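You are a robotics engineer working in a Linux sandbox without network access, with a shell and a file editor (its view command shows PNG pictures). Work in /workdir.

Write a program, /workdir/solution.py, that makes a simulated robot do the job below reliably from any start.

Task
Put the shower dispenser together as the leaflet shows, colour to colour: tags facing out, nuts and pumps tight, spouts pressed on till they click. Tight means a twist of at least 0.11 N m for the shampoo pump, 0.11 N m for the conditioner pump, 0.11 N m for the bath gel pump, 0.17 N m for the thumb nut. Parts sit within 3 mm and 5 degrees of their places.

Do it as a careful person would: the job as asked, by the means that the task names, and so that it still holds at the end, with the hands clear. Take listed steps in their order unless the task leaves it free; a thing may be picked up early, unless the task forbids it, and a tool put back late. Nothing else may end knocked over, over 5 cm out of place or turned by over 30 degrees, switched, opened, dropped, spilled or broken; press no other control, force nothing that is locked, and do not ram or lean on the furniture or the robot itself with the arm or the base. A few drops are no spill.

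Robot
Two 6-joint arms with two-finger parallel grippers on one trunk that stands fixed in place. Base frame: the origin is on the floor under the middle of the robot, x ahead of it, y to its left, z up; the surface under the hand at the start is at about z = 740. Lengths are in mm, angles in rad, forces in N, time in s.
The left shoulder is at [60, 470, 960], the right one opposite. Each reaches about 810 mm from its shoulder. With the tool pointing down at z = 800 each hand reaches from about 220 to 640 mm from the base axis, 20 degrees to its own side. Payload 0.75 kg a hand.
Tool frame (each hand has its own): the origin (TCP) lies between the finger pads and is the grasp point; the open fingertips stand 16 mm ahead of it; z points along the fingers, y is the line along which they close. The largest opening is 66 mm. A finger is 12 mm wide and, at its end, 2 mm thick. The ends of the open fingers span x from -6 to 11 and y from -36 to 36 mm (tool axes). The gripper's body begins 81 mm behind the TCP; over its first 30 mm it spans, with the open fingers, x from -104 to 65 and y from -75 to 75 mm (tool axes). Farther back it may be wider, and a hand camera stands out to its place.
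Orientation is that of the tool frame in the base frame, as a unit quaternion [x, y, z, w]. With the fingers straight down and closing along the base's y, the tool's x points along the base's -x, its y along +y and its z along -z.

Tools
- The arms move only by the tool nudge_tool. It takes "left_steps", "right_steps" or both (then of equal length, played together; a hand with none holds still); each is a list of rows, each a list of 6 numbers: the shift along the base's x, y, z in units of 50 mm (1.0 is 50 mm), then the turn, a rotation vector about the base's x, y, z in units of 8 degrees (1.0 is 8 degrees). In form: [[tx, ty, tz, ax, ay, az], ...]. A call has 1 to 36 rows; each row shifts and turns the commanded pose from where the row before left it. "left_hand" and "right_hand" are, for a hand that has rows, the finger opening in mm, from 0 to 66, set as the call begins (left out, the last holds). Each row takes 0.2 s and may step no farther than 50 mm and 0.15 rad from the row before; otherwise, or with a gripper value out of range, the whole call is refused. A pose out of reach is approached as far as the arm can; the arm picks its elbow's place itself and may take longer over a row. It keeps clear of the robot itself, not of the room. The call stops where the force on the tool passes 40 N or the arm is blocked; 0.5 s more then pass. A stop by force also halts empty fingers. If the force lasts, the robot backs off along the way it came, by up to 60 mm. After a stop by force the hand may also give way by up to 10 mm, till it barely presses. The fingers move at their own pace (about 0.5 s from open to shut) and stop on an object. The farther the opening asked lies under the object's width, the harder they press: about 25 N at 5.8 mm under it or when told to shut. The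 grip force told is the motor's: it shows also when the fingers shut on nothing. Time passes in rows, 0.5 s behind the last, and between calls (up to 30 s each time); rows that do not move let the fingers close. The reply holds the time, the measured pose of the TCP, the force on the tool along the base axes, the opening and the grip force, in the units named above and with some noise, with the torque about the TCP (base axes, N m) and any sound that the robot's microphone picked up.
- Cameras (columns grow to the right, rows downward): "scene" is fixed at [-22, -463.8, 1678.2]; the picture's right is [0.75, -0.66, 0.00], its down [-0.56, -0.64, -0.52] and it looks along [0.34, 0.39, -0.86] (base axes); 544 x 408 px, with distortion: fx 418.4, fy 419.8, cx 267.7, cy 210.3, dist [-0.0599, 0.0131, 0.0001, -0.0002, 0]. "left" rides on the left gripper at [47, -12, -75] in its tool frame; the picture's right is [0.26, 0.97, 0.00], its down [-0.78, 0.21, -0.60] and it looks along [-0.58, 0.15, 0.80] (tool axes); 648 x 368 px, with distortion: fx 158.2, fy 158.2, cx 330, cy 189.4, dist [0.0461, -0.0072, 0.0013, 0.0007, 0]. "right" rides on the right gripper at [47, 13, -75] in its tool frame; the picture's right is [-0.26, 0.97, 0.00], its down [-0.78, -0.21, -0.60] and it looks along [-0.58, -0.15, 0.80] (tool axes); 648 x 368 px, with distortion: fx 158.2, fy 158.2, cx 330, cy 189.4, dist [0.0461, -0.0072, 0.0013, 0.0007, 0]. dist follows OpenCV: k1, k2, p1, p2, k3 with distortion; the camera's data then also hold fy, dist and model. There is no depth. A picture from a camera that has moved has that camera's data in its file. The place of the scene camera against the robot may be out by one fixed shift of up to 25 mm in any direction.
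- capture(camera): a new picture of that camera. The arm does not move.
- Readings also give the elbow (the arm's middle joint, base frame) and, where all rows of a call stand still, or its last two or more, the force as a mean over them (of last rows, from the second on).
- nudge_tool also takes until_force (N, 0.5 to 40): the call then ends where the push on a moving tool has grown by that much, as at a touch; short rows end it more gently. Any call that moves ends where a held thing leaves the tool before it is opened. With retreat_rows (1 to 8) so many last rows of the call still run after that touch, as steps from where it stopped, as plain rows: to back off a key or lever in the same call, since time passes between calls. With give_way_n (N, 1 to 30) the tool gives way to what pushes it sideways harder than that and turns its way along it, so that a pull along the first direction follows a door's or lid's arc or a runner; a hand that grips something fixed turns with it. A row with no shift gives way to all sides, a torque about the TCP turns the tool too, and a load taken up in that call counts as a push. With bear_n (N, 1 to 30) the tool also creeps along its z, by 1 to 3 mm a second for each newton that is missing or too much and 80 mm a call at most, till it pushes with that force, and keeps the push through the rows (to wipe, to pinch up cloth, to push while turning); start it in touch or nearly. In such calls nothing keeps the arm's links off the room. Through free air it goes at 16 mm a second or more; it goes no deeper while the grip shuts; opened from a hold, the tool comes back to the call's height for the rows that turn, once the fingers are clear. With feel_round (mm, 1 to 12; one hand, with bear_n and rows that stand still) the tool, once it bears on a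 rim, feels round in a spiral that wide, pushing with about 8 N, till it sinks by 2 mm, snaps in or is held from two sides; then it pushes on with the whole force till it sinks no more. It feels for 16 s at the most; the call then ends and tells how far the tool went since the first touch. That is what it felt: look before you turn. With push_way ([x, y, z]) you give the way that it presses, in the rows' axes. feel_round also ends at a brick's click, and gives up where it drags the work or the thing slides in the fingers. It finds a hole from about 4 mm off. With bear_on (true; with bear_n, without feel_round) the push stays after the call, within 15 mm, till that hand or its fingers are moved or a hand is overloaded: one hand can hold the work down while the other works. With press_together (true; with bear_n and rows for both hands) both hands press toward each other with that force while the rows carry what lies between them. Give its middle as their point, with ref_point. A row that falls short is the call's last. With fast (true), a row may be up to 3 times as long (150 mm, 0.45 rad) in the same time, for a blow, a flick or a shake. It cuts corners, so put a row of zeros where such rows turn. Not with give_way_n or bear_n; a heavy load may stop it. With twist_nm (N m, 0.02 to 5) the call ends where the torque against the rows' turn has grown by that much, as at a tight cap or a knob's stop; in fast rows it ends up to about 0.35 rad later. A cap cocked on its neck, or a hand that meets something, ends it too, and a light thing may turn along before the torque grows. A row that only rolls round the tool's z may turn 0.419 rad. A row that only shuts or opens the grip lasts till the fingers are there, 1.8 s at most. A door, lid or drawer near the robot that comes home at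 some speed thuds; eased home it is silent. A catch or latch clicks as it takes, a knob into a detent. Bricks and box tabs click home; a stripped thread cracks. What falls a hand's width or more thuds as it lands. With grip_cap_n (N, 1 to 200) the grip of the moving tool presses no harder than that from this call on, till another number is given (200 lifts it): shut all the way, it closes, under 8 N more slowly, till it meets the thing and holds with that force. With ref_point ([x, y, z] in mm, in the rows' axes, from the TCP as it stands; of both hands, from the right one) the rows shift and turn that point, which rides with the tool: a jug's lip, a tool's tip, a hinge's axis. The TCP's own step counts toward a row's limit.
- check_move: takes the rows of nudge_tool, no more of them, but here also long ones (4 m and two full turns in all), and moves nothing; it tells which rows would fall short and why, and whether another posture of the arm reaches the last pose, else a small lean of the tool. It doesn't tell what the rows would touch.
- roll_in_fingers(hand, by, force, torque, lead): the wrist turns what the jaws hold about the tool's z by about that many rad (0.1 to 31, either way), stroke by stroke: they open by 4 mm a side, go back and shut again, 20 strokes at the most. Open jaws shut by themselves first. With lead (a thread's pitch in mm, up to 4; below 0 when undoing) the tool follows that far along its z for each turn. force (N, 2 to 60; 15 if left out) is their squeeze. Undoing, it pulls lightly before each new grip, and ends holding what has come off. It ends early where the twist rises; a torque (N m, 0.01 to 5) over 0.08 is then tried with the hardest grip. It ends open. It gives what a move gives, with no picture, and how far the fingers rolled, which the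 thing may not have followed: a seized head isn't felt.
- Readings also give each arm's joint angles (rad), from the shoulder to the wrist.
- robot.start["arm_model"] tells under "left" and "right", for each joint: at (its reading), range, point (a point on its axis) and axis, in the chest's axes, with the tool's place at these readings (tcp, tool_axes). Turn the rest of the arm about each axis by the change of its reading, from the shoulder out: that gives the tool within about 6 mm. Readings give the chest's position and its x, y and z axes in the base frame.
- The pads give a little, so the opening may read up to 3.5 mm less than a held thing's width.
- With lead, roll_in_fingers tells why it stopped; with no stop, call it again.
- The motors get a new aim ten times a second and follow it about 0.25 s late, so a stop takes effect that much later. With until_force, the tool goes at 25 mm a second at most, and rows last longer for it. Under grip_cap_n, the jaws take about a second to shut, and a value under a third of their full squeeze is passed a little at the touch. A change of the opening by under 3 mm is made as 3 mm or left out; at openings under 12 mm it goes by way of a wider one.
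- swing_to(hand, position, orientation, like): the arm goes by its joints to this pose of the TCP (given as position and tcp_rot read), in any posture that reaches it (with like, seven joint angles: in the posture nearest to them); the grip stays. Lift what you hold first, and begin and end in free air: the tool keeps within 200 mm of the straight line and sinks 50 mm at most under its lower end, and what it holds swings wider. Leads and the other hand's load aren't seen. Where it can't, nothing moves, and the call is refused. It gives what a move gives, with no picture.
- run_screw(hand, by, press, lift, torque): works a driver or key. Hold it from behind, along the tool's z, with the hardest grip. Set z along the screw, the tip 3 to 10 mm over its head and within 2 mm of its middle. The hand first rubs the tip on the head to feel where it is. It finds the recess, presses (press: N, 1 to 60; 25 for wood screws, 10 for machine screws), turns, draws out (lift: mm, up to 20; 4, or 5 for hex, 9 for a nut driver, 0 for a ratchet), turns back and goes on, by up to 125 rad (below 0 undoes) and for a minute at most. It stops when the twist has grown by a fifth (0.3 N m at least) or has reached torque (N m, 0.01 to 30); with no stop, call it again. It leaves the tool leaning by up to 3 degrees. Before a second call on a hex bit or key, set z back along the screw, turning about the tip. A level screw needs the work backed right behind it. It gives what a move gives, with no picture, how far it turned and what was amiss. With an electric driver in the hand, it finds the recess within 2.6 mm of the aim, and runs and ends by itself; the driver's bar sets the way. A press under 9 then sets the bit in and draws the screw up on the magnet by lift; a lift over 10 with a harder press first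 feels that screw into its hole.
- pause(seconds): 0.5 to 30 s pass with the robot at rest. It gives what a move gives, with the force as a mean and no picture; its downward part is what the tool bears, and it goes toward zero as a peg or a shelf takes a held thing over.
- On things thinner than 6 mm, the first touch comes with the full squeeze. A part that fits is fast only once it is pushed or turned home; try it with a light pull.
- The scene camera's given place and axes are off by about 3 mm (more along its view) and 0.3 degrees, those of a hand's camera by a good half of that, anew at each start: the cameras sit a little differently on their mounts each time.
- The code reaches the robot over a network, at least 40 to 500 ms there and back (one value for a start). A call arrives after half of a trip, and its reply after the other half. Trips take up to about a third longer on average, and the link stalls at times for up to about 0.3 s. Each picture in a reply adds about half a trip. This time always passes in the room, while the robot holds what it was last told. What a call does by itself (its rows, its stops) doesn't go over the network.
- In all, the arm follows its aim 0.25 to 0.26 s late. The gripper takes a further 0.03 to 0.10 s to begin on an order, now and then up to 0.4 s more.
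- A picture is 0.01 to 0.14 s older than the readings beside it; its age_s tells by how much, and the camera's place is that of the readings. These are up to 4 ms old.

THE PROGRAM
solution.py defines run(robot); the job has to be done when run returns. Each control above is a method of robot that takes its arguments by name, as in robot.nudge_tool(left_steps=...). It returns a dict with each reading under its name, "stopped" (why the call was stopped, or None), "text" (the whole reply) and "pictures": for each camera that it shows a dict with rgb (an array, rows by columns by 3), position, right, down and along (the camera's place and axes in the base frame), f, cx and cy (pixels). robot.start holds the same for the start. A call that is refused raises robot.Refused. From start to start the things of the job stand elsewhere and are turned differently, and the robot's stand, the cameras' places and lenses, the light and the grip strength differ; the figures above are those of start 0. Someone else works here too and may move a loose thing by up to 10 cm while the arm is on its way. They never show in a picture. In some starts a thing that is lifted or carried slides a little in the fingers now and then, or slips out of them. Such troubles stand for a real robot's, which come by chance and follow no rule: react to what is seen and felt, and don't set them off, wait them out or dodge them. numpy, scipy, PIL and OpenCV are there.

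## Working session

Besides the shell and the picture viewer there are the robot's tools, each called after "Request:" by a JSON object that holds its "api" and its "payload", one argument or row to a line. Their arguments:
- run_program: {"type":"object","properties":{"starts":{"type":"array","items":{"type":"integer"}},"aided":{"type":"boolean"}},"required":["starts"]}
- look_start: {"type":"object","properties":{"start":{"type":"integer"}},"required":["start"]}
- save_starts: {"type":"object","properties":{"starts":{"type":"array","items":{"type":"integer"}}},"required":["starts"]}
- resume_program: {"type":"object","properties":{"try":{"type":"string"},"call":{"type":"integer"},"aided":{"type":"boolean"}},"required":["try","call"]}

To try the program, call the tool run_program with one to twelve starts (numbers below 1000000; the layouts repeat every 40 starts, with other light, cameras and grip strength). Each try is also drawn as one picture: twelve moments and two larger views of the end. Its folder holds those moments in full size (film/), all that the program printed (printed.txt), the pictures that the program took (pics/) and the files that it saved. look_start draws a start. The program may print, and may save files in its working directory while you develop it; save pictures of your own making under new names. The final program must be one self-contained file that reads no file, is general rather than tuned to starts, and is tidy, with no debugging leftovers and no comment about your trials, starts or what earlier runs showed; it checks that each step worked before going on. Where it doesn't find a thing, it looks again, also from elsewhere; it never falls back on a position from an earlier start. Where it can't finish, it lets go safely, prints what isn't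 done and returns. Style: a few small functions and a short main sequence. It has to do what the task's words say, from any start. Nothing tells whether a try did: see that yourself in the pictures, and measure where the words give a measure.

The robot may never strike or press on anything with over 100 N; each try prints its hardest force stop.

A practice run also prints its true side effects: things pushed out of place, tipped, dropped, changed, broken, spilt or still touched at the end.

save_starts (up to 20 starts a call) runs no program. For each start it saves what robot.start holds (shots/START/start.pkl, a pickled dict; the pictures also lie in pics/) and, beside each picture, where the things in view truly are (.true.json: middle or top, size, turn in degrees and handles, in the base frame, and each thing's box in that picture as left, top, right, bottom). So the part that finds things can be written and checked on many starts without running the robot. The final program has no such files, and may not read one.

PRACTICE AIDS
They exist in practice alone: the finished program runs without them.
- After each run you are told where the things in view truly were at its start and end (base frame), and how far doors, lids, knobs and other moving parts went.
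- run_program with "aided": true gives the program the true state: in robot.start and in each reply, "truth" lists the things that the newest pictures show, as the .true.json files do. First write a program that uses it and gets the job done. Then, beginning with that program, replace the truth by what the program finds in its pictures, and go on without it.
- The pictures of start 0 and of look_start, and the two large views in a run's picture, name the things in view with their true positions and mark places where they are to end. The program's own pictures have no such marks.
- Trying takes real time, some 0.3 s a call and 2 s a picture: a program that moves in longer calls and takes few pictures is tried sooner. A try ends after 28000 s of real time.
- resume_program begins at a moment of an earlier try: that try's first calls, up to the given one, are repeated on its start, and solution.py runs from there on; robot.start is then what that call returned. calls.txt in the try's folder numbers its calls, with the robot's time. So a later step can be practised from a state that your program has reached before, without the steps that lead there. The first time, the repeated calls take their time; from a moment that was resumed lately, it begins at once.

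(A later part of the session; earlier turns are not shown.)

```bash
cd /workdir; cat src/d_arm.py; cat src/ed.py
```

```text
from c_vision import *  # DEV

# ---------------------------------------------------------------- calibration and arm control


JITTER = np.array([1.2, 1.8, 2.5, 2.5, 3, 3.5]) / 1000
STIFFNESS = np.array([43, 265, 227, 78, 37, 10.4]) * 1000


class Trouble(Exception):
    """A step that did not work."""


class Stopped(Trouble):
    """A move that the robot ended early."""


class Moved(Trouble):
    """The holder has been moved."""


class OutOfReach(Trouble):
    """A step for which there is no room."""


class Calibration:
    """Kalman filter over what the joint readings hide, with the holder as its landmark.

    For each arm: six joint offsets, six droops under weight, the camera's shift and turn on its
    mount and the shoulder's on the trunk. Then the holder's x, y and yaw.
    """

    PART = {"left": slice(0, 24), "right": slice(24, 48)}

    def __init__(self):
        arm = np.r_[np.array([1.2, 1.2, 1.2, 2.5, 1.5, 2.5]) * DEG, np.array([0, 0.05, 0.1, 0.3, 0.3, 0]) * DEG,
                    1.7, 1.7, 2.4, [0.2 * DEG] * 3, 3, 3, 2, [0.3 * DEG] * 3]
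        self.x = np.zeros(51)
        self.cov = np.diag(np.r_[arm, arm, 0, 0, 0] ** 2)

    def state(self, side, x=None):
        return (self.x if x is None else x)[self.PART[side]].reshape(4, 6)

    def holder(self, x=None):
        return on_table(*(self.x if x is None else x)[48:])

    def loosen_holder(self, by, pose=None):
        """Allow for the holder standing that many mm off."""
        self.cov[48:, 48:] += np.diag([by, by, by / 150]) ** 2
        if pose is not None:
            self.x[48:] = *pose[:2, 3], yaw_of(pose)

    def bend(self, side, q, x=None):
        offsets, droops = self.state(side, x)[:2]
        return offsets + droops * weight_torque(q)

    def trunk(self, side, x=None):
        return shift(*SHOULDER[side]) @ pose_of(self.state(side, x)[3]) @ shift(*-SHOULDER[side])

    def tool(self, side, q, x=None):
        return self.trunk(side, x) @ forward(side, q + self.bend(side, q, x))

    def mount(self, arm, x=None):
        return arm.mount @ pose_of(self.state(arm.side, x)[2])

    def camera(self, picture, x=None):
        return self.tool(picture.arm.side, picture.q, x) @ self.mount(picture.arm, x)

    def loosen_joints(self, side):
        """Allow for what the model misses from one posture to the next."""
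        offsets = np.arange(6) + self.PART[side].start
        self.cov[offsets, offsets] += (0.05 * DEG) ** 2

    def learn(self, expected, fit):
        """Take in a fit in the camera's frame; expected(x) is the pose that a state foretells for it.

        A miss that is too large to be the arm's is put down to the holder having been moved.
        """
        def miss(x):
            return six_of(inv(fit.pose) @ expected(x))
        noise = inv(fit.information + np.eye(6) * 1e-6) * 3 + np.diag(np.r_[[0.3] * 3, [0.1 * DEG] * 3] ** 2)
        x = self.x
        for _ in range(3):
            now = miss(x)
            slopes = np.array([(miss(x + e * 1e-5) - now) / 1e-5 for e in np.eye(len(x))]).T
            if x is self.x: surprise = now @ inv(slopes @ self.cov @ slopes.T + noise) @ now  # DEV
            if x is self.x and now @ inv(slopes @ self.cov @ slopes.T + noise) @ now > 35:
                self.loosen_holder(norm(now * [1, 1, 0, 0, 0, 150]))
            gain = self.cov @ slopes.T @ inv(slopes @ self.cov @ slopes.T + noise)
            x = self.x - gain @ (now + slopes @ (self.x - x))
        note('learn', fit.share, fit.count, 'before', miss(self.x) / UNITS, 'holder', x[48:] / [1, 1, DEG], 'chi', round(surprise))  # DEV
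        self.x, self.cov = x, self.cov - gain @ slopes @ self.cov


class Arm:
    """Moves one arm through joint angles, allowing for the slack that friction leaves in each joint."""

    def __init__(self, robot, side, calibration):
        self.robot, self.side, self.calibration = robot, side, calibration
        self.sounds, self.held, self.in_hand, self.parked = "", None, None, False
        self.take(robot.start)
        self.slack, self.slack_cov = np.ones((6, 2)), np.array([np.diag([0, 0.2]) ** 2] * 6)
        self.start_anew()
        self.mount = inv(forward(side, self.q)) @ Picture(robot.start["pictures"][side]).given
        self.pictures = 0

    def start_anew(self):
        """The robot has made the measured pose its commanded one."""
        self.aim, self.heading, self.slack[:, 0] = self.q + self.sag(self.q), np.zeros(6), 0
        self.slack_cov[:, 0, 0] += 0.003 ** 2
        self.bare_slack = self.slack.copy()

    def take(self, reply):
        side = self.side
        q = np.delete(reply[side + "_joint angles"], 2) * ([1] * 6 if side == "right" else [-1, 1, 1, -1, 1, -1])
        read = shift(*reply[side + "_position"])
        read[:3, :3] = Rotation.from_quat(reply[side + "_tcp_rot"]).as_matrix()
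        fine = inverse(side, moved(read, gap(read, forward(side, q)) * [0, 0, 0, 0.5, 0.5, 0.5]))
        self.q = q if fine is None or abs(fine - q).max() > 0.05 else fine
        self.opening, self.grip = reply[side + "_gripper_width"], reply[side + "_grasp_force"]
        self.reply, self.sounds = reply, self.sounds + str(reply.get("heard") or "")

    def tool(self, q=None):
        return self.calibration.tool(self.side, self.q if q is None else q)

    def joints(self, tool, margin=0.03):
        """The joint readings at which the tool truly has this pose; None where it cannot."""
        q = inverse(self.side, inv(self.calibration.trunk(self.side)) @ tool)
        if q is not None:
            q = q - self.calibration.bend(self.side, q - self.calibration.state(self.side)[0])
            if np.all((q > JOINT_LOW + margin) & (q < JOINT_HIGH - margin)):
                return q
        return None

    def path(self, tools):
        """Joint readings for some poses; the arm waits out those that it cannot reach."""
        path = [self.q]
        for tool in tools:
            q = self.joints(tool, -0.03)
            path.append(path[-1] if q is None else q)
        return path[1:]

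    def play(self, q):
        return ([2.2, 10.5, 7.5, 2, 3.5, 3] + [0, 1.25, 0, 3, 3, 0] * abs(weight_torque(q))) / 1000

    def sag(self, q):
        return [0, -3.3, -1.2, -5, -5, 0] * weight_torque(q) / 1000

    def aim_for(self, q):
        return q + self.sag(q) + self.slack[:, 0] + self.slack[:, 1] * self.heading * self.play(q)

    def send(self, aims, opening=None, **options):
        rows = []
        for a, b in zip([self.aim, *aims], aims):
            step = gap(forward(self.side, a), forward(self.side, b))
            only_rolls = abs(b - a)[:5].max() < 1e-6
            n = int(max(norm(step[:3]) / 49, norm(step[3:]) / (0.41 if only_rolls else 0.147))) + 1
            rows += [(step / n / [50, 50, 50, 8 * DEG, 8 * DEG, 8 * DEG]).tolist()] * n
        if opening is not None:
            options[self.side + "_hand"] = float(opening)
        for i in range(0, len(rows), 36):
            self.take(self.robot.nudge_tool(**{self.side + "_steps": rows[i:i + 36]}, **options))
            if self.reply["stopped"]:
                note('STOPPED', self.reply["stopped"])  # DEV
                self.start_anew()
                raise Stopped(f"the {self.side} arm was stopped: {self.reply['stopped']}")
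        self.aim = np.array(aims[-1])
        if any(key.startswith(self.side + " hand out of reach") for key in self.reply):
            raise Trouble(f"the {self.side} arm fell short")

    def follow(self, path, push=None, **options):
        """Go through joint readings, one a row: in touch with a push (N), or in free air, which tells more about the slack."""
        start, aims = self.q, []
        for a, b, force in zip([start, *path], path, np.broadcast_to(0 if push is None else push, (len(path), 3))):
            self.heading = np.where(abs(b - a) > 2e-4, np.sign(b - a), self.heading)
            aims.append(self.aim_for(b) + force @ jacobian(self.side, b)[:3] / STIFFNESS)
        self.send(aims + aims[-1:], **options)
        if push is None:
            if norm(np.maximum(gap(self.tool(path[-1]), self.tool())[:3], [-np.inf, -np.inf, 0])) > 20:
                note('held up', gap(self.tool(path[-1]), self.tool()) / UNITS)  # DEV
                self.relax()
                raise Stopped(f"the {self.side} arm was held up")
            if norm(np.maximum(gap(self.tool(path[-1]), self.tool())[:3], [-np.inf, -np.inf, 0])) > 12: note('late', gap(self.tool(path[-1]), self.tool()) / UNITS)  # DEV
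            travel = min(abs(self.q - start).max(), 0.5)
            for j, (lag, play) in enumerate(zip(self.aim - self.q - self.sag(self.q), self.play(self.q))):
                cov = self.slack_cov[j] + np.diag([play * 0.15, 0.03]) ** 2 * (travel + 0.05)
                h = np.array([1, self.heading[j] * play])
                gain = cov @ h / (h @ cov @ h + JITTER[j] ** 2)
                self.slack[j] += gain * (lag - h @ self.slack[j])
                self.slack_cov[j] = cov - np.outer(gain, h @ cov)

    def sweep(self, a, b, step=42.0, straight=False):
        """Joint readings from a to b, evenly spaced in the joints or along the tool's straight way."""
        if straight:
            path = [self.joints(tool, -0.03) for tool in line(self.tool(a), self.tool(b), step)]
            return None if any(q is None for q in path) or abs(np.diff([a, *path], axis=0)).max() > 0.3 else path
        tools = [forward(self.side, a + (b - a) * t) for t in np.linspace(0, 1, 7)]
        fastest = max(max(norm(g[:3]), norm(g[3:]) * 330) for g in map(gap, tools, tools[1:])) * 6
        return list(np.linspace(a, b, int(fastest / step) + 2)[1:])

    def go(self, goal, step=25.0, push=None):
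        """Go straight to a pose; with a push (N), bear down with that much at the end."""
        path = self.path(line(self.tool(), goal, step))
        self.follow(path, None if push is None else np.linspace(0, -push * UP, len(path) + 1)[1:])

    def settle(self, goal, within=0.8, tries=4):
        """Correct till the tool is that near to a pose."""
        for k in range(tries):
            miss = gap(self.tool(), goal)
            if norm(miss * [1, 1, 0.4, 30, 30, 30]) < within:
                break
            self.go(goal)
        note('settle', k, gap(self.tool(), goal) / [1, 1, 1, DEG, DEG, DEG])  # DEV

    def swing(self, axis, grip, first, last, step, **options):
        """Carry a grip round the z of `axis` from one angle to another."""
        path, aims = self.path([axis @ turn(2, a) @ grip for a in np.linspace(first, last, int(abs(last - first) / step) + 2)]), []
        for a, b in zip(path, path[1:]):
            self.heading = np.clip((b - a) / step / 0.02, -1, 1)
            aims.append(self.aim_for(b))
        self.send(aims, **options)

    def angle_round(self, axis, grip, first, last):
        """At which angle of a swing the tool stands."""
        angles = np.linspace(first, last, 25)
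        paths = [(self.joints(axis @ turn(2, a) @ grip, -0.1), a) for a in angles]
        near = min((norm(q - self.q), a) for q, a in paths if q is not None)[1]
        return near + yaw_of(inv(axis @ turn(2, near)) @ self.tool() @ inv(grip))

    def outward(self):
        """The level directions away from the shoulder and round it."""
        out = unit((self.tool()[:3, 3] - SHOULDER[self.side]) * [1, 1, 0])
        return out, np.cross(UP, out)

    def rake(self, tool, size, rock):
        """Bear down and zigzag across a pose, away from the shoulder: that way the joints leave the hand free to drop."""
        (out, aside), phases = self.outward(), np.r_[0, 0, np.linspace(0, 7 * np.pi, 29)]
        path = self.path([moved(tool, [*size * ((a / 10 - 1) * out + np.sin(a) * aside), 0, 0, rock * np.sin(a * 4 / 7)]) for a in phases])
        self.follow(path, 0.3 * (out + np.outer(np.cos(phases), aside)) - 3 * UP)

    def hold(self, thing, in_hand=None):
        """Note what the fingers hold now; its weight changes the slack."""
        self.held, self.in_hand, self.held_width, self.tries = thing, in_hand, self.opening, 0
        if thing is None:
            self.slack = self.bare_slack
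        else:
            self.bare_slack = self.slack.copy()
            self.slack_cov[1:5, 0, 0] += 0.004 ** 2 * isinstance(thing, (Refill, Plate))

    def relax(self, opening=None):
        """Stop pushing any way."""
        self.heading = np.zeros(6)
        self.send([self.aim_for(self.q)] * 2, opening)

    def jaws(self, opening):
        """Open or shut the fingers, and wait till they are there."""
        if opening:
            self.relax(opening)
        else:
            self.send([self.aim] * 2, 0)
        for _ in range(3):
            if self.grip < 12 if opening == 0 else abs(self.opening - opening) > 3:
                self.send([self.aim])

    def look(self):
        picture = Picture(self.robot.capture(camera=self.side)["pictures"][self.side])
        self.pictures += 1
        mount = inv(forward(self.side, self.q)) @ picture.given
        self.mount = moved(self.mount, gap(self.mount, mount) / self.pictures)
        self.q = inverse(self.side, picture.given @ inv(self.mount))
        picture.arm, picture.q = self, self.q
        picture.screens = [(fingers(round(self.opening)), inv(self.calibration.mount(self)))]
        return picture
def sub(f,a,b):
    s=open(f).read();assert a in s,(f,a);open(f,'w').write(s.replace(a,b))
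def between(f,a,b,new):
    s=open(f).read();i=s.index(a);j=s.index(b,i+1) if b else len(s);open(f,'w').write(s[:i]+new+s[j:])
```

```bash
cd /workdir; cat src/c_vision.py; cat src/exp.py src/notes.py src/tk.py src/t_lo.py src/t_rim.py src/hook5.py src/sm.py
```

```text
from b_models import *  # DEV

# ---------------------------------------------------------------- fitting shapes to pictures


class Picture:
    """One picture, with the camera's pose as it was given and the things known to stand in the way."""

    def __init__(self, data):
        self.rgb = np.ascontiguousarray(data["rgb"], np.uint8)
        self.size = np.array(self.rgb.shape[1::-1])
        self.focal = np.array([data["f"], data.get("fy", data["f"])])
        self.centre = np.array([data["cx"], data["cy"]]) - 0.5
        self.dist = np.array(data.get("dist", np.zeros(5)), float)
        u, _, v = np.linalg.svd(np.array([data["right"], data["down"], data["along"]], float).T)
        self.given = shift(*data["position"])
        self.given[:3, :3] = u @ v
        self.screens = []

    def pixels(self, points):
        """Where points of the camera's frame show."""
        z = np.maximum(points[..., 2], 1e-3)
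        x, y = points[..., 0] / z, points[..., 1] / z
        r = np.minimum(x * x + y * y, 6.5)
        k1, k2, p1, p2 = self.dist[:4]
        g = 1 + k1 * r + k2 * r * r
        xy = np.stack([x * g + 2 * p1 * x * y + p2 * (r + 2 * x * x), y * g + p1 * (r + 2 * y * y) + 2 * p2 * x * y], -1)
        return np.clip(xy * self.focal + self.centre, -9e3, 9e3)

    def rays(self, pixels):
        xy = ((np.asarray(pixels, float) - self.centre) / self.focal).reshape(-1, 1, 2)
        xy = cv2.undistortPointsIter(xy, np.eye(3), self.dist, None, None, (3, 30, 1e-8))[:, 0]
        return unit(np.c_[xy, np.ones(len(xy))])

    def shows(self, points, screens=None, border=3):
        """Which points of the camera's frame are in the picture and not hidden."""
        uv = self.pixels(points)
        ok = (points[:, 2] > 10) & np.all((uv > border) & (uv < self.size - 1 - border), 1)
        reach, rays = norm(points, axis=1), unit(points)
        for model, pose in self.screens if screens is None else screens:
            near = ok & (norm(np.cross(rays, apply(pose, model.centre)), axis=1) < model.radius)
            if near.any():
                ok[near] = model.cast(inv(pose)[:3, 3], rays[near] @ pose[:3, :3])[0] > reach[near] - 1
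        return ok


@lru_cache(4)
def smoothed(picture):
    """The picture a little blurred: as it is, and in linear light."""
    levels = np.linspace(0, 1, 256, dtype=np.float32)
    return [cv2.GaussianBlur(cv2.LUT(picture.rgb, 255 * levels ** power), (0, 0), 0.6) for power in (1, 2.2)]


def sample(image, pixels):
    return cv2.remap(image, pixels.astype(np.float32), None, cv2.INTER_LINEAR, borderMode=cv2.BORDER_REPLICATE)


def ramp(values, none, full):
    return np.clip((values - none) / (full - none), 0, 1)


HUE = {"green": (-0.7, 1.6, -0.9), "pink": (0.7, -1.6, 0.9), "yellow": (0.2, 0.75, -2.7)}


def likeness(colours, material):
    """For rows of colours taken across an edge: a number that falls where the material ends."""
    r, g, b = np.moveaxis(colours, -1, 0)
    light = r + g + b + 15
    level = light.mean(-1, keepdims=True)
    if material == "black":
        return -light / level
    if material == "white":
        return 3 * b / level
    if material == "bright":
        return -np.cumsum(norm(np.diff(colours, axis=-2, prepend=colours[..., :1, :]), axis=-1), -1) / level
    if material == "pink":
        return 2 * (r + b - 2 * g) / light + 0.15 * ramp(r, 215, 250) * ramp(np.minimum(r, b) - g, 0, 6)
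    return {"green": 2 * (g - r), "yellow": r + g - 2 * b}.get(material, 3 * (b - r)) / light


def visible_outline(picture, model, pose, screens=None):
    """Outline of a model at `pose` in the camera's frame: its points, pixels, normals and materials."""
    i, out, material = model.outline(inv(pose)[:3, 3])
    points, out = apply(pose, model.points[i]), out @ pose[:3, :3].T
    uv = picture.pixels(points)
    along = unit(picture.pixels(points + model.tangent[i] @ pose[:3, :3].T * 0.1) - uv)
    normal = along[:, ::-1] * [1, -1]
    normal *= np.sign(np.sum(normal * (picture.pixels(points + out * 0.1) - uv), 1))[:, None]
    keep = np.unique(np.c_[(uv / 1.5).round(), normal.round()], axis=0, return_index=True)[1]
    aside = out * norm(points, axis=1)[:, None] * 2 / picture.focal[0]
    for s in (-1, 1):
        keep = keep[picture.shows((points + s * aside)[keep], screens)]
    return model.points[i[keep]], uv[keep], normal[keep], material[keep]


def nearest_edges(picture, uv, normal, material, reach):
    """Along each normal: how far off the best edge of that material lies, and how sure it is (0 to 1)."""
    steps = np.arange(-reach - 1.5, reach + 1.6, 0.5)
    line = uv[:, None] + normal[:, None] * steps[:, None]
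    beside = (normal[:, ::-1] * [0.8, -0.8])[:, None]
    soft, linear = (sum(sample(image, line + s * beside) for s in (-1, 0, 1)) / 3 for image in smoothed(picture))
    like = np.zeros(soft.shape[:2])
    for m in set(material):
        like[material == m] = likeness(soft[material == m], m)
        if m in HUE:
            linear[material == m] += (linear[material == m] @ HUE[m])[..., None] * HUE[m]
    slope = norm(linear[:, 1:-3] - linear[:, 3:-1] + linear[:, :-4] - linear[:, 4:], axis=2)
    peak = (slope[:, 1:-1] >= slope[:, :-2]) & (slope[:, 1:-1] > slope[:, 2:])
    steps = steps[3:-3]
    score = np.where(peak, np.minimum(like[:, 1:-5] - like[:, 5:-1], 0.6), 0) * np.exp(-0.5 * (steps / reach) ** 2)
    row, best = np.arange(len(uv)), score.argmax(1)
    a, b, c = (slope[row, best + k] for k in range(3))
    offset = steps[best] + np.clip(0.25 * (a - c) / np.minimum(a - 2 * b + c, -1e-6), -0.25, 0.25)
    return offset, np.clip((score[row, best] - 0.04) / 0.12, 0, 1)


class Fit:
    """The pose that lays a model's outline on the edges of one or more views.

    A view is (picture, pose of the reference frame in the camera's, screens); `spread` is how far
    the guess may be off along and about the axes of the frame `about`, by default its own.
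    """

    def __init__(self, views, model, guess, spread, reaches=(6, 4, 3, 2), about=None):
        self.pose, self.share, self.count, self.information = guess, 0.0, 0, np.zeros((6, 6))
        about = guess if about is None else about
        inner, x, prior = inv(about) @ guess, np.zeros(6), np.diag(1 / np.square(spread))
        for reach in reaches:
            pairs, sure = [], []
            for picture, frame, screens in views:
                points, uv, normal, material = visible_outline(picture, model, frame @ about @ pose_of(x) @ inner, screens)
                if len(uv):
                    offset, weight = nearest_edges(picture, uv, normal, material, reach)
                    pairs.append((picture, frame @ about, apply(inner, points), uv + normal * offset[:, None], normal))
                    sure.extend(weight)
            self.shown = len(sure)
            if len(sure) < 8:
                return
            for softness in (0.5, 0.35, 0.25):
                miss = self.misses(pairs, x + np.eye(7, 6) * 1e-4)
                miss, slopes = miss[6], (miss[:6] - miss[6]) / 1e-4
                weight = np.array(sure) / (1 + (miss / (reach * softness)) ** 2) * 2 / reach ** 2
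                information = slopes * weight @ slopes.T
                x -= np.linalg.solve(information + prior, slopes @ (weight * miss) + prior @ x)
        hit = (np.array(sure) > 0) & (abs(self.misses(pairs, [x])[0]) < 1.2)
        self.pose, self.share, self.count, self.information = about @ pose_of(x) @ inner, hit.mean(), hit.sum(), information

    def worth(self):
        return self.count / (self.shown + 20)

    @staticmethod
    def misses(pairs, sixes):
        steps = np.array([pose_of(x) for x in sixes])
        out = []
        for picture, frame, points, edge, normal in pairs:
            poses = (frame @ steps).transpose(0, 2, 1)
            out.append(np.sum((picture.pixels(points @ poses[:, :3, :3] + poses[:, 3:, :3]) - edge) * normal, -1))
        return np.hstack(out)


def fit_on_table(views, thing, guess, off):
    """Fit a resting thing that may be `off` mm from the guess."""
    spread = [off, off, 1.5, thing.rock, thing.rock, off / thing.model.radius]
    fit = Fit(views, thing.looks(guess), guess, spread, (7, 5, 4, 3, 2), shift(*guess[:3, 3]))
    fit.pose = thing.turned_like(fit.pose, guess)
    return fit


def grounded(thing, pose, others):
    """The pose of a resting part, lifted onto the base of the holder or of a stand if it lies over one."""
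    middle = apply(pose, thing.model.pieces[0][1].mean(0))
    for other in others if thing.place is not None else ():
        *size, height = other.solids[0][1::2]
        if isinstance(other, (Holder, TagStand, PumpStand)) and np.all(abs(apply(inv(other.pose), middle)[:2]) < size):
            return shift(z=TABLE + height - thing.bottom(pose)) @ pose
    return pose


def contrast(picture, model, poses):
    """For some poses in the camera's frame, all near the first: how well the outline lies on changes of colour."""
    points, _, normal, material = visible_outline(picture, model, poses[0])
    if not len(points):
        return np.zeros(len(poses))
    poses = np.transpose(poses, (0, 2, 1))
    uv = picture.pixels(points @ poses[:, :3, :3] + poses[:, 3:, :3])
    colours = np.stack([sample(smoothed(picture)[0], uv + step * normal) for step in (-3, -1, 1)], -2)
    change = np.tanh(4 * norm(np.diff(np.log(colours + 10), axis=-2), axis=-1))
    if material[0] in HUE:
        inside = likeness(colours, material[0])[..., 0]
        change[..., 1] *= ramp(inside / max(0.05, np.percentile(inside[0], 75)), 0.1, 0.4)
    return (change @ [-0.2, 1]).mean(1)


def colour_across(picture, model, pose, screens, reach):
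    """How strong the colour of a part is that many pixels inside its outline, and outside."""
    _, uv, normal, _ = visible_outline(picture, model, pose, screens)
    if len(uv) < 20:
        return np.zeros((2, 1))
    colours = sample(smoothed(picture)[0], uv[:, None] + normal[:, None] * [[-reach], [reach]])
    return (likeness(colours, model.material[0]) * colours.sum(-1)).T


def fit_by_contrast(picture, hand, model, guess, spread):
    """The pose in the hand of a part that is shiny or stands before its own colour.

    spread: how far it may have slid along the tool's axes, swung between the pads and turned about itself.
    """
    def pose(x):
        return shift(*x[:3]) @ swung(guess, x[3]) @ turn(2, x[4])
    rng, best = np.random.default_rng(0), np.zeros((30, 5))
    for step in 0.6 * 0.8 ** np.arange(14):
        trials = np.r_[best, np.repeat(best, 12, 0) + step * rng.standard_cauchy((360, 5))]
        score = contrast(picture, model, [hand @ pose(x * spread) for x in trials]) - 0.02 * norm(trials, axis=1)
        best = trials[np.argsort(-score)[:30]]
    return pose(best[0] * spread)


def fit_by_edges(view, thing, guess):
    """The pose of a part in the hand. It is taken to have slid or swung only if that fits clearly better."""
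    def sharpness(fit):
        return contrast(view[0], thing.model, [view[1] @ fit.pose])[0]

    def merit(fit):
        change = six_of(inv(PADS) @ fit.pose @ inv(guess) @ PADS)
        return fit.worth() - 0.025 * norm(change[:3]) - 0.015 * norm(change[3:]) / thing.swing

    fit, down = Fit([view], thing.model, guess, [1.2, 0.3, 0.4, 0.008, 0.008 + thing.swing / 10, 0.015], about=PADS), -guess[:3, 2]
    for good, swing, steps in ((0.7, 0, [0]), (0.9, thing.swing, [-1, 0, 1]), (0.55, thing.swing, [-6, -5, -4, -3, -2, 2, 3, 4, 5, 6])):
        if fit.share < good:
            guesses = [shift(*slid) @ swung(guess, k * swing) for slid, k in product((0 * down, 4.5 * down, 4.5 * UP), steps)]
            spread = [2, 0.3, 0.6, 0.008, 0.008 + swing, 0.015 + swing / 3]
            fits = [Fit([view], thing.model, other, spread, (8, 6, 4, 3, 2), PADS) for other in guesses]
            fit = max((other for other in fits if merit(other) > merit(fit) + 0.04 and sharpness(other) > sharpness(fit)), key=merit, default=fit)
    note('edges', fit.share, fit.count)  # DEV
    return thing.turned_like(fit.pose, guess) if fit.share > 0.45 else guess


# ---------------------------------------------------------------- finding things by their colours

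LEVELS = np.array([4, 11, 17, 24, 31, 50, 75, 100, 118, 160, 215])
WOOD = np.array([0.23, -0.35])
WHOLE_TABLE = (160, 920, -635, 650)  # DEV


def colour_maps(picture):
    """For each material, how much each pixel looks like it (0 to 255), with the wood as white balance."""
    r, g, b = np.moveaxis(np.log(smoothed(picture)[0] + 8), -1, 0)
    red, blue, light = r - g, b - g, g - 4.8
    wood = np.hypot(red - WOOD[0], blue - WOOD[1]) < 0.12
    if wood.mean() > 0.03:
        red, blue, light = (c - np.float32(np.median(c[wood]) - w) for c, w in zip((red, blue, light), (*WOOD, 0)))
    grey = ramp(np.hypot(red, blue), 0.33, 0.18)
    maps = {"green": ramp(red, -0.1, -0.2) * ramp(blue, -0.15, -0.35), "pink": ramp(red + blue, 0.1, 0.28),
            "yellow": ramp(blue + 1.5 * red - 0.2 * light, -0.09, -0.22) * ramp(red, 0.04, 0.12), "steel": grey,
            "wood": ramp(np.hypot(red - WOOD[0], blue - WOOD[1]), 0.18, 0.1),
            "white": grey * ramp(light, -0.5, 0.1), "slate": grey * ramp(light, 0.4, -0.1), "black": grey * ramp(light, -0.4, -0.9)}
    return {material: (image * 255).astype(np.uint8) for material, image in maps.items()}


def blot(picture, mask, points):
    """Clear the mask where the hull of some points of the camera's frame shows."""
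    points = points[points[:, 2] > 0.3 * norm(points, axis=1)]
    if len(points):
        hull = cv2.convexHull(picture.pixels(points).round().astype(np.int32))
        cv2.polylines(cv2.fillConvexPoly(mask, hull, 0), [hull], True, 0, 4)


def spread_out(points, count):
    """Some of the points, as far apart as they can be."""
    chosen, far = [], np.full(len(points), np.inf)
    while len(chosen) < count and far.max(initial=0) > 3:
        chosen.append(points[far.argmax()])
        far = np.minimum(far, norm(points - chosen[-1], axis=1))
    return chosen


def probes(model, rest):
    """For each material of a resting thing, points in and around it: (level, x and y, weight)."""
    rng, edge, out = np.random.default_rng(0), apply(rest, model.points), {}
    levels = LEVELS + max(0, edge[:, 2].min() // 15 * 15)
    for material in sorted(set(model.material) - {"bright", "unseen", "none"}):
        own = model.material[model.piece] == material
        a = np.sort(rng.choice(np.flatnonzero(own), 6000))
        b = a[np.lexsort((rng.random(len(a)), model.piece[a]))]
        inside = edge[a] + (edge[b] - edge[a]) * rng.uniform(0.05, 0.5, (len(a), 1))
        around = edge[a] + 7 * unit(rng.normal(size=inside.shape) * [1, 1, 0])
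        around = around[cKDTree(np.r_[inside, edge[a]][:, :2]).query(around[:, :2])[0] > 5]
        depth = cKDTree(around[:, :2]).query(inside[:, :2])[0]
        for points, weight in ((inside[depth > 6.5], 1), (around, -1)):
            level = levels[abs(points[:, 2:] - levels).argmin(1)]
< truncated lines 291-344 >
...= 1, turn(2, yaw)[:2, :2] / cell
            for material, group in spots.items():
                match = np.zeros((nx, ny), np.float32)
                for level, xy, weight in group:
                    i, j = (spin @ xy + pad).round().astype(int)
                    cv2.scaleAdd(layers[material, level][i:i + nx, j:j + ny], weight, match, match)
                score = score * np.maximum(match if material == thing.model.material[0] else 0.4 + match, 0)
            best_yaw[score > best] = yaw
            best = np.maximum(best, score)
        found = []
        for _ in range(count):
            i, j = np.unravel_index(best.argmax(), best.shape)
            found.append((best[i, j], on_table(self.area[0] + i * cell, self.area[2] + j * cell, best_yaw[i, j]) @ rest))
            cv2.circle(best, (int(j), int(i)), 6, 0, -1)
        return found

    def best_views(self, points, others):
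        """The views that show some points best."""
        views = []
        for picture, camera in zip(self.pictures, self.cameras):
            seen = apply(inv(camera), points[::len(points) // 30])
            screens = picture.screens + [(other.model, inv(camera) @ other.pose) for other in others]
            shown = picture.shows(seen, screens).mean() if picture.shows(seen, []).mean() > 0.3 else 0
            views.append((shown ** 2 / norm(seen, axis=1).mean(), (picture, inv(camera), screens)))
        return [view for worth, view in sorted(views, key=lambda v: -v[0])[:3] if worth > 0]

    def find(self, thing, rests, others, least):
        """The best pose for a thing at which that share of its outline is seen; None if there is none."""
        best = (0.03, None)
        for score, pose in sorted((c for rest in rests for c in self.scan(thing, rest)), key=lambda c: -c[0])[:8]:
            score *= 0.3 ** any(norm(gap(pose, wrong)[:2]) < 15 for wrong in thing.not_at)
            if score > max(best[0], 0.4 * (least < 0.4)):
                fit = fit_on_table(self.best_views(apply(pose, thing.model.points), others), thing, grounded(thing, pose, others), 6)
                if fit.share > least and score * fit.share ** 2 > best[0]:
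                    best = (score * fit.share ** 2, fit.pose)
                    self.last = np.array([score, fit.share])  # DEV
        return best[1]

    def find_propped(self, thing, others):
        """The pose of a coloured part that lies any way up, on or against other things; None if there is none."""
        model, cell, rng, fits = thing.model, 3.0, np.random.default_rng(0), []
        space = np.stack([self.layer(model.material[0], z, cell, 0) for z in np.arange(0, 230, cell)], -1)
        corner, body = np.array([self.area[0], self.area[2], TABLE]), model.points[model.material[model.piece] == model.material[0]]
        core, turns = 0.85 * (rng.choice(body, 90) - body.mean(0)), Rotation.random(1500, 0)
        blobs = gaussian_filter(space, np.median(core.std(0)) / cell, mode="constant")
        for _ in range(3):
            peak = np.array(np.unravel_index(blobs.argmax(), blobs.shape))
            views = self.best_views(corner + cell * peak + core / 2, others) if blobs.max() > 0.03 else []
            blobs[tuple(slice(max(0, k - 12), k + 12) for k in peak)] = 0
            spots, cores = np.tile(peak * 1.0, (1500, 1)), core @ turns.inv().as_matrix() / cell
            for step in (2, 2, 1.5, 1.5, 1, 1, 1, 0.5, 0.5, 0.5):
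                trials = np.array([spots, spots + step * rng.normal(size=spots.shape)])
                score = map_coordinates(space, np.moveaxis(trials[:, :, None] + cores, -1, 0), order=0).mean(2)
                spots = trials[score.argmax(0), range(1500)]
            for k in np.argsort(-score.max(0))[:120 * bool(views)]:
                about = shift(*corner + cell * spots[k])
                guess = about @ pose_of([0, 0, 0, *turns[k].as_rotvec()]) @ shift(*-body.mean(0))
                fits.append(Fit(views, model, guess, [5, 5, 5, 0.3, 0.3, 0.3], (7, 7, 5, 4, 3, 2), about))
        best = max(fits, key=Fit.worth, default=None)
        if best: note('propped', thing.name, best.share, best.count, six_of(best.pose) / UNITS)  # DEV
        return best.pose if best and best.worth() > 0.57 else None
import g_job,pickle,os,notes,json
from g_job import *
def run(robot):
    cfg=json.load(open('/workdir/src/cfg.json'))
    if cfg.get('hook'): __import__(cfg['hook'])
    if robot.start['time']>1:
        bench,H=pickle.load(open(cfg['ck'],'rb'));bench.robot=robot;notes.STATE['n']=int(cfg['ck'].split('_')[-1][:-4])
        if H is not None: notes.STATE['H']=H
        for a in bench.arms: a.robot=robot
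        g_job.Bench=lambda robot:bench;g_job.get_bearings=lambda bench:None
    g_job.run(robot)
import numpy as np,time
np.set_printoptions(precision=2,suppress=True,linewidth=200)
STATE=dict(f=None,t=0,n=0,pic=-1)
def note(*a):
    s=' '.join(f'{x:.2f}' if isinstance(x,(float,np.floating)) else str(x) for x in a)
    if STATE['f']: print(f"[{STATE['n']} t{STATE['t']:.0f} p{STATE['pic']}]",s,file=STATE['f'],flush=True)
    else: print(s)
import pickle
class Logged:
    """wraps the robot; every call and its reply go to log.pkl"""
    def __init__(s,robot):
        s._r=robot;s.start=robot.start;s.Refused=robot.Refused;s.f=open('log.pkl','wb');STATE['f']=open('notes.txt','w');s.truth={}
        s._keep('start',{},robot.start)
    def _keep(s,name,kw,r):
        import cv2
        STATE['t']=r.get('time',STATE['t'])
        if name=='capture': STATE['pic']+=1
        out={k:v for k,v in r.items() if k not in('pictures','arm_model')}
        if name=='capture': out['pictures']={c:{**p,'rgb':cv2.imencode('.png',p['rgb'],[cv2.IMWRITE_PNG_COMPRESSION,1])[1]} for c,p in r['pictures'].items()}
        pickle.dump(dict(name=name,kw=kw,r=out,n=STATE['n'],extra=STATE.pop('extra',None)),s.f);s.f.flush()
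        s.last=r
    def __getattr__(s,name):
        def call(**kw):
            r=getattr(s._r,name)(**kw);STATE['n']+=1;s._keep(name,kw,r);return r
        return call
def load(run,start=None):
    import glob,cv2
    f=open(glob.glob(f'/workdir/runs/{int(run):03d}_start{"*" if start is None else start}/log.pkl')[0],'rb');L=[]
    try:
        while 1: L.append(pickle.load(f))
    except Exception: pass
    return L
def pics(L):
    out=[];r=None
    for l in L:
        if 'time' in l['r'] and 'left_position' in l['r']: r=l['r']
        if l['name']=='capture': c=l['kw']['camera'];out.append(dict(cam=c,raw=l['r']['pictures'][c],r=r,truth=l['r'].get('truth'),n=l['n'],extra=l['extra']))
    return out
def pic(s):
    import cv2
    return {**s['raw'],'rgb':cv2.imdecode(s['raw']['rgb'],1)}
OFF={'holder':(0,0,69),'refill':(0,0,69),'tag':(0,0,17),'plate':(0,0,3),'nut':(0,0,6),'pump':(0,0,-37),'spout':(0,-13,10)}
def compare(bench,thing,pose):
    """truth minus estimate, in the holder's frame"""
    from a_kin import apply,on_table,inv,DEG,yaw_of
    T=bench.robot.last.get('truth');T=T['things'] if isinstance(T,dict) else (T or [])
    for t in T:
        if t['name']=='dispenser holder': STATE['H']=on_table(*t['centre'][:2],t['yaw']*DEG)
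    c=[t for t in T if t['name']==thing.name]
    if not c or 'H' not in STATE: return ''
    L=inv(bench.calibration.holder())@pose;e=apply(L,OFF[thing.name.split()[-1]]);t=min(c,key=lambda t:np.linalg.norm(apply(inv(STATE['H']),t['centre'])-e))
    return f"TRUE {(apply(inv(STATE['H']),t['centre'])-e).round(1)} yaw {(t['yaw']-(yaw_of(STATE['H'])+yaw_of(L))/DEG+180)%360-180:.0f} tilt {t['tilt']}"
def checkpoint(bench,part):
    r=bench.robot;bench.robot=None
    for a in bench.arms: a.robot=None
    pickle.dump((bench,STATE.get('H')),open(f"{'ck' if part else 'tk'}_{STATE['n']}.pkl",'wb'));bench.robot=r
    for a in bench.arms: a.robot=r
    if part: note('=====',part.name,'real',round(time.time()-T0))
T0=time.time()
def where(robot,name):
    from a_kin import apply,inv
    T=robot.last.get('truth');T=T['things'] if isinstance(T,dict) else (T or [])
    return ' '.join(f"<{apply(inv(STATE['H']),t['centre']).round()} t{t['tilt']}>" for t in T if t['name']==name)
# tk.py RUN START CALL name: why a part cannot be moved
from why import *
from top import top,mont
run,s,n,name=sys.argv[1:5];b=pickle.load(open(glob.glob(f'/workdir/runs/0{run}_start{s}/?k_{n}.pkl')[0],'rb'))[0]
for p in b.loose_parts():
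    if name in p.name: why(b,p);print('blockers',[t.name for t in blockers(b,p)],'alone',take_cost(b.arms,[],p))
mont([top(b.known(),.7)],1,'/workdir/view/a.png',1,True,[s])
from ck import *
from data import jq
class R: last={}
def picture(b,s):
    p=Picture(notes.pic(s));a=[a for a in b.arms if a.side==s['cam']][0];p.arm=a;p.q=inverse(a.side,p.given@inv(a.mount))
    p.screens=[(fingers(round(s['r'][a.side+'_gripper_width'])),inv(b.calibration.mount(a)))];b.robot=R;R.last={'truth':s['truth']};return p
if __name__=='__main__':
    b,H=pickle.load(open('/workdir/runs/046_start142/tk_703.pkl','rb'));notes.STATE['H']=H;P=notes.pics(notes.load(46,142));t=named(b,'conditioner spout');good=named(ck(46,142,0),t.name).pose
    for i in(123,126,136,145,157):
        for old in(good,shift(*good[:3,3])@turn(2,1)@t.rests[1]):
            t.pose=old;locate(b,picture(b,P[i]),t)
from t_lo import *
for s0,n,c,yaw in((206,386,[648,-184,752],167),(223,518,[275,148,752],-87)):
    b,H=pickle.load(open(f'/workdir/runs/056_start{s0}/tk_{n}.pkl','rb'));P=notes.pics(notes.load(56,s0));k=0
    c=apply(b.calibration.holder()@inv(H),c);nut=[t for t in b.steps[3] if not t.done][0];nut.pose=nut.seat=None;print(s0,c)
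    def tell(pose): return 'none' if pose is None else f"{(apply(pose,(0,0,5.75))-c).round(1)} ax {np.arctan2(*pose[1::-1,2])/DEG%180:.0f} up {pose[2,2]:.1f}"
    for ids in ([[83,84],[83,84,85],[138,139,140],range(86,98)] if s0==206 else [[117,118],[117,118,119],[142,143],range(124,136)]):
        pics=[picture(b,P[i]) for i in ids];F=Finder(pics,[b.calibration.camera(p) for p in pics],around(shift(*c),170) if len(ids)<5 else WHOLE_TABLE)
        for t in b.known(): F.rule_out(t)
        for r in nut.rests:
            F.last=None;pose=F.find(nut,[r],b.known(),.25);print('  ',list(ids)[:3],F.last,tell(pose),[round(float(s),2) for s,_ in F.scan(nut,r)])
    for i,s in enumerate(P):
        if s['n']<=n or k>=8: continue
        p=picture(b,s);v=b.view(p);x=apply(v[1],[c])
        if p.shows(x,v[2],22)[0] and norm(x)<300:
            k+=1;o=[]
            for r in nut.rests:
                f=max((fit_on_table([v],nut,g,5) for _,g in Finder([p],[inv(v[1])],around(shift(*c),24)).scan(nut,r,3)),key=Fit.worth);o.append(f'{f.share:.2f} {f.count} {tell(f.pose)}')
            print('    ',i,int(norm(x)),' | '.join(o))
# practice only: lets go of parts on the way, to test the recovery
import g_job,f_bench,json,os
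from g_job import *
cfg=json.load(open('/workdir/src/cfg.json'));rng=np.random.default_rng(int(os.getcwd().split('start')[-1]));seen=set();old=f_bench.move
def move(bench,arm,q,opening=None):
    p=arm.held
    if p is not None and p not in seen and q is not None:
        seen.add(p)
        path=route(bench.room(),arm,arm.q,q,arm.opening,p,arm.in_hand) if rng.random()<cfg['p'].get(type(p).__name__,0) else None
        if path:
            k=rng.integers(len(path));arm.follow(path[:k+1]);arm.send([arm.aim]*3,min(66,arm.opening+9));arm.send([arm.aim]*3,0)
            note('CHAOS',p.name,k,len(path),arm.tool()[:3,3]);arm.reply['stopped']='left the tool';raise Stopped('chaos: left the tool')
    old(bench,arm,q,opening)
f_bench.move=move
oldp=g_job.persist
def persist(bench,work,*what,attempts=6):
    try: return oldp(bench,work,*what,attempts=attempts)
    except Trouble as t:
        if work is not g_job.install: raise
        p=what[0];note('GIVEN UP',p.name);print('GIVEN UP',p.name)
        if isinstance(p,(Refill,Plate)): raise
        for s in bench.steps:
            s[:]=[o for o in s if o is not p and not(isinstance(p,Pump) and o.name==p.name.replace('pump','spout'))]
g_job.persist=persist
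# sm.py RUN [-v]: one line a start, and its troubles
from data import *
import glob,re,os
PL={'tag':(CLIP,25),'refill':(ROW,77),'plate':(ROW,124.3),'nut':(ROW,133.2),'pump':(ROW,95),'spout':(ROW-13,168)}
def final(L,N=()):
    T={};screwed={};o=int(N[0][1:].split()[0]) if N and 'real' in N[0] else 0
    for l in N:
        if '=====' in l: part=l.split('===== ')[1].split(' real')[0]
        if 'screwed' in l and 'pump' in part: screwed[int(l[1:].split()[0])-o]=part
    for n_,l in enumerate(L):
        ts=tl(l['r'].get('truth'))
        for t in ts:
            if t['name']=='dispenser holder': H=on_table(*t['centre'][:2],t['yaw']*DEG);T.setdefault('H0',H);T['H']=H
        for t in ts:
            if 'H' in T and t['name'].split()[-1] in PL:
                c=apply(inv(T['H']),t['centre']);k=t['name']
                if k=='thumb nut':
                    if c[2]<100: continue
                    k=('L' if c[0]<0 else 'R')+' nut'
                if n_ in screwed and k==screwed[n_]: T['s'+k]=(t['yaw']-yaw_of(T['H'])/DEG)-T[k.replace('pump','refill')][1] if 'pump' in k else 0
                T[k]=(c,(t['yaw']-yaw_of(T['H'])/DEG+180)%360-180,t['tilt'])
    out=[]
    for k in [f'{p} {n}' for n in('tag','refill','pump','spout') for p in COL]+['lock plate','L nut','R nut']:
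        n=k.split()[-1];p=k[:-len(n)-1];x=BAY[COL[p]] if p in COL else {'lock':0,'L':-POST,'R':POST}[p]
        if k not in T: out.append(f'{p[0]}{n}?');continue
        c,y,t=T[k];d=c-(x,*PL[n]);m={'refill':90,'plate':180,'nut':1e-3,'pump':1e-3}.get(n,360);y=(y+m/2)%m-m/2
        if 's'+k in T:
            u=(T[k][1]-T[k.replace('pump','refill')][1]-T['s'+k]+180)%360-180
            if abs(u)>1.5: out.append(f'{p[0]}LOOSE{u:.0f}')
        if norm(d)>25: out.append(f'{p[0]}{n}!')
        elif norm(d)>2.6 or abs(y)>2.5 or t>2.5: out.append(f'{p[0]}{n}({d[0]:.0f},{d[1]:.0f},{d[2]:.0f};{y:.0f},{t})')
    if 'H' in T:
        g=gap(T['H0'],T['H'])/UNITS
        if norm(g)>4: out.append(f'H({g[0]:.0f},{g[1]:.0f};{g[5]:.0f})')
    return out
if __name__=='__main__':
  for d in sorted(glob.glob(f'/workdir/runs/{int(sys.argv[1]):03d}_start*'),key=lambda d:int(d.split('start')[-1])):
    s=int(d.split('start')[-1]);N=open(d+'/notes.txt').read().split('\n');L=notes.load(sys.argv[1],s);t=max(l['r'].get('time',0) for l in L)
    f=final(L,N);bad=sum(x[-1] in'!?' for x in f)
    print(f'#{s}/{s%40} t{t:.0f} n{len(L)} stirs',sum('raked' in l for l in N),*([f'{bad} missing'] if bad>3 else []),*[x for x in f if bad<=3 or x[-1] not in '!?'])
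    part=''
    for k,l in enumerate(N):
        if '=====' in l: part=l.split('===== ')[1].split(' real')[0]
        if 'TROUBLE' in l or 'END' in l or 'Error' in l: print('    ',part+':',re.sub(r'the (left|right) arm was stopped: stopped|; the commanded.*|TROUBLE ','',l)[:130],*(x.strip()[:90] for x in N[k-3:k] if 'Error' in l and 'File' in x))
    p=open(d+'/printed.txt').read().strip() if os.path.exists(d+'/printed.txt') else ''
    if p: print('     >>',p[:90])
```

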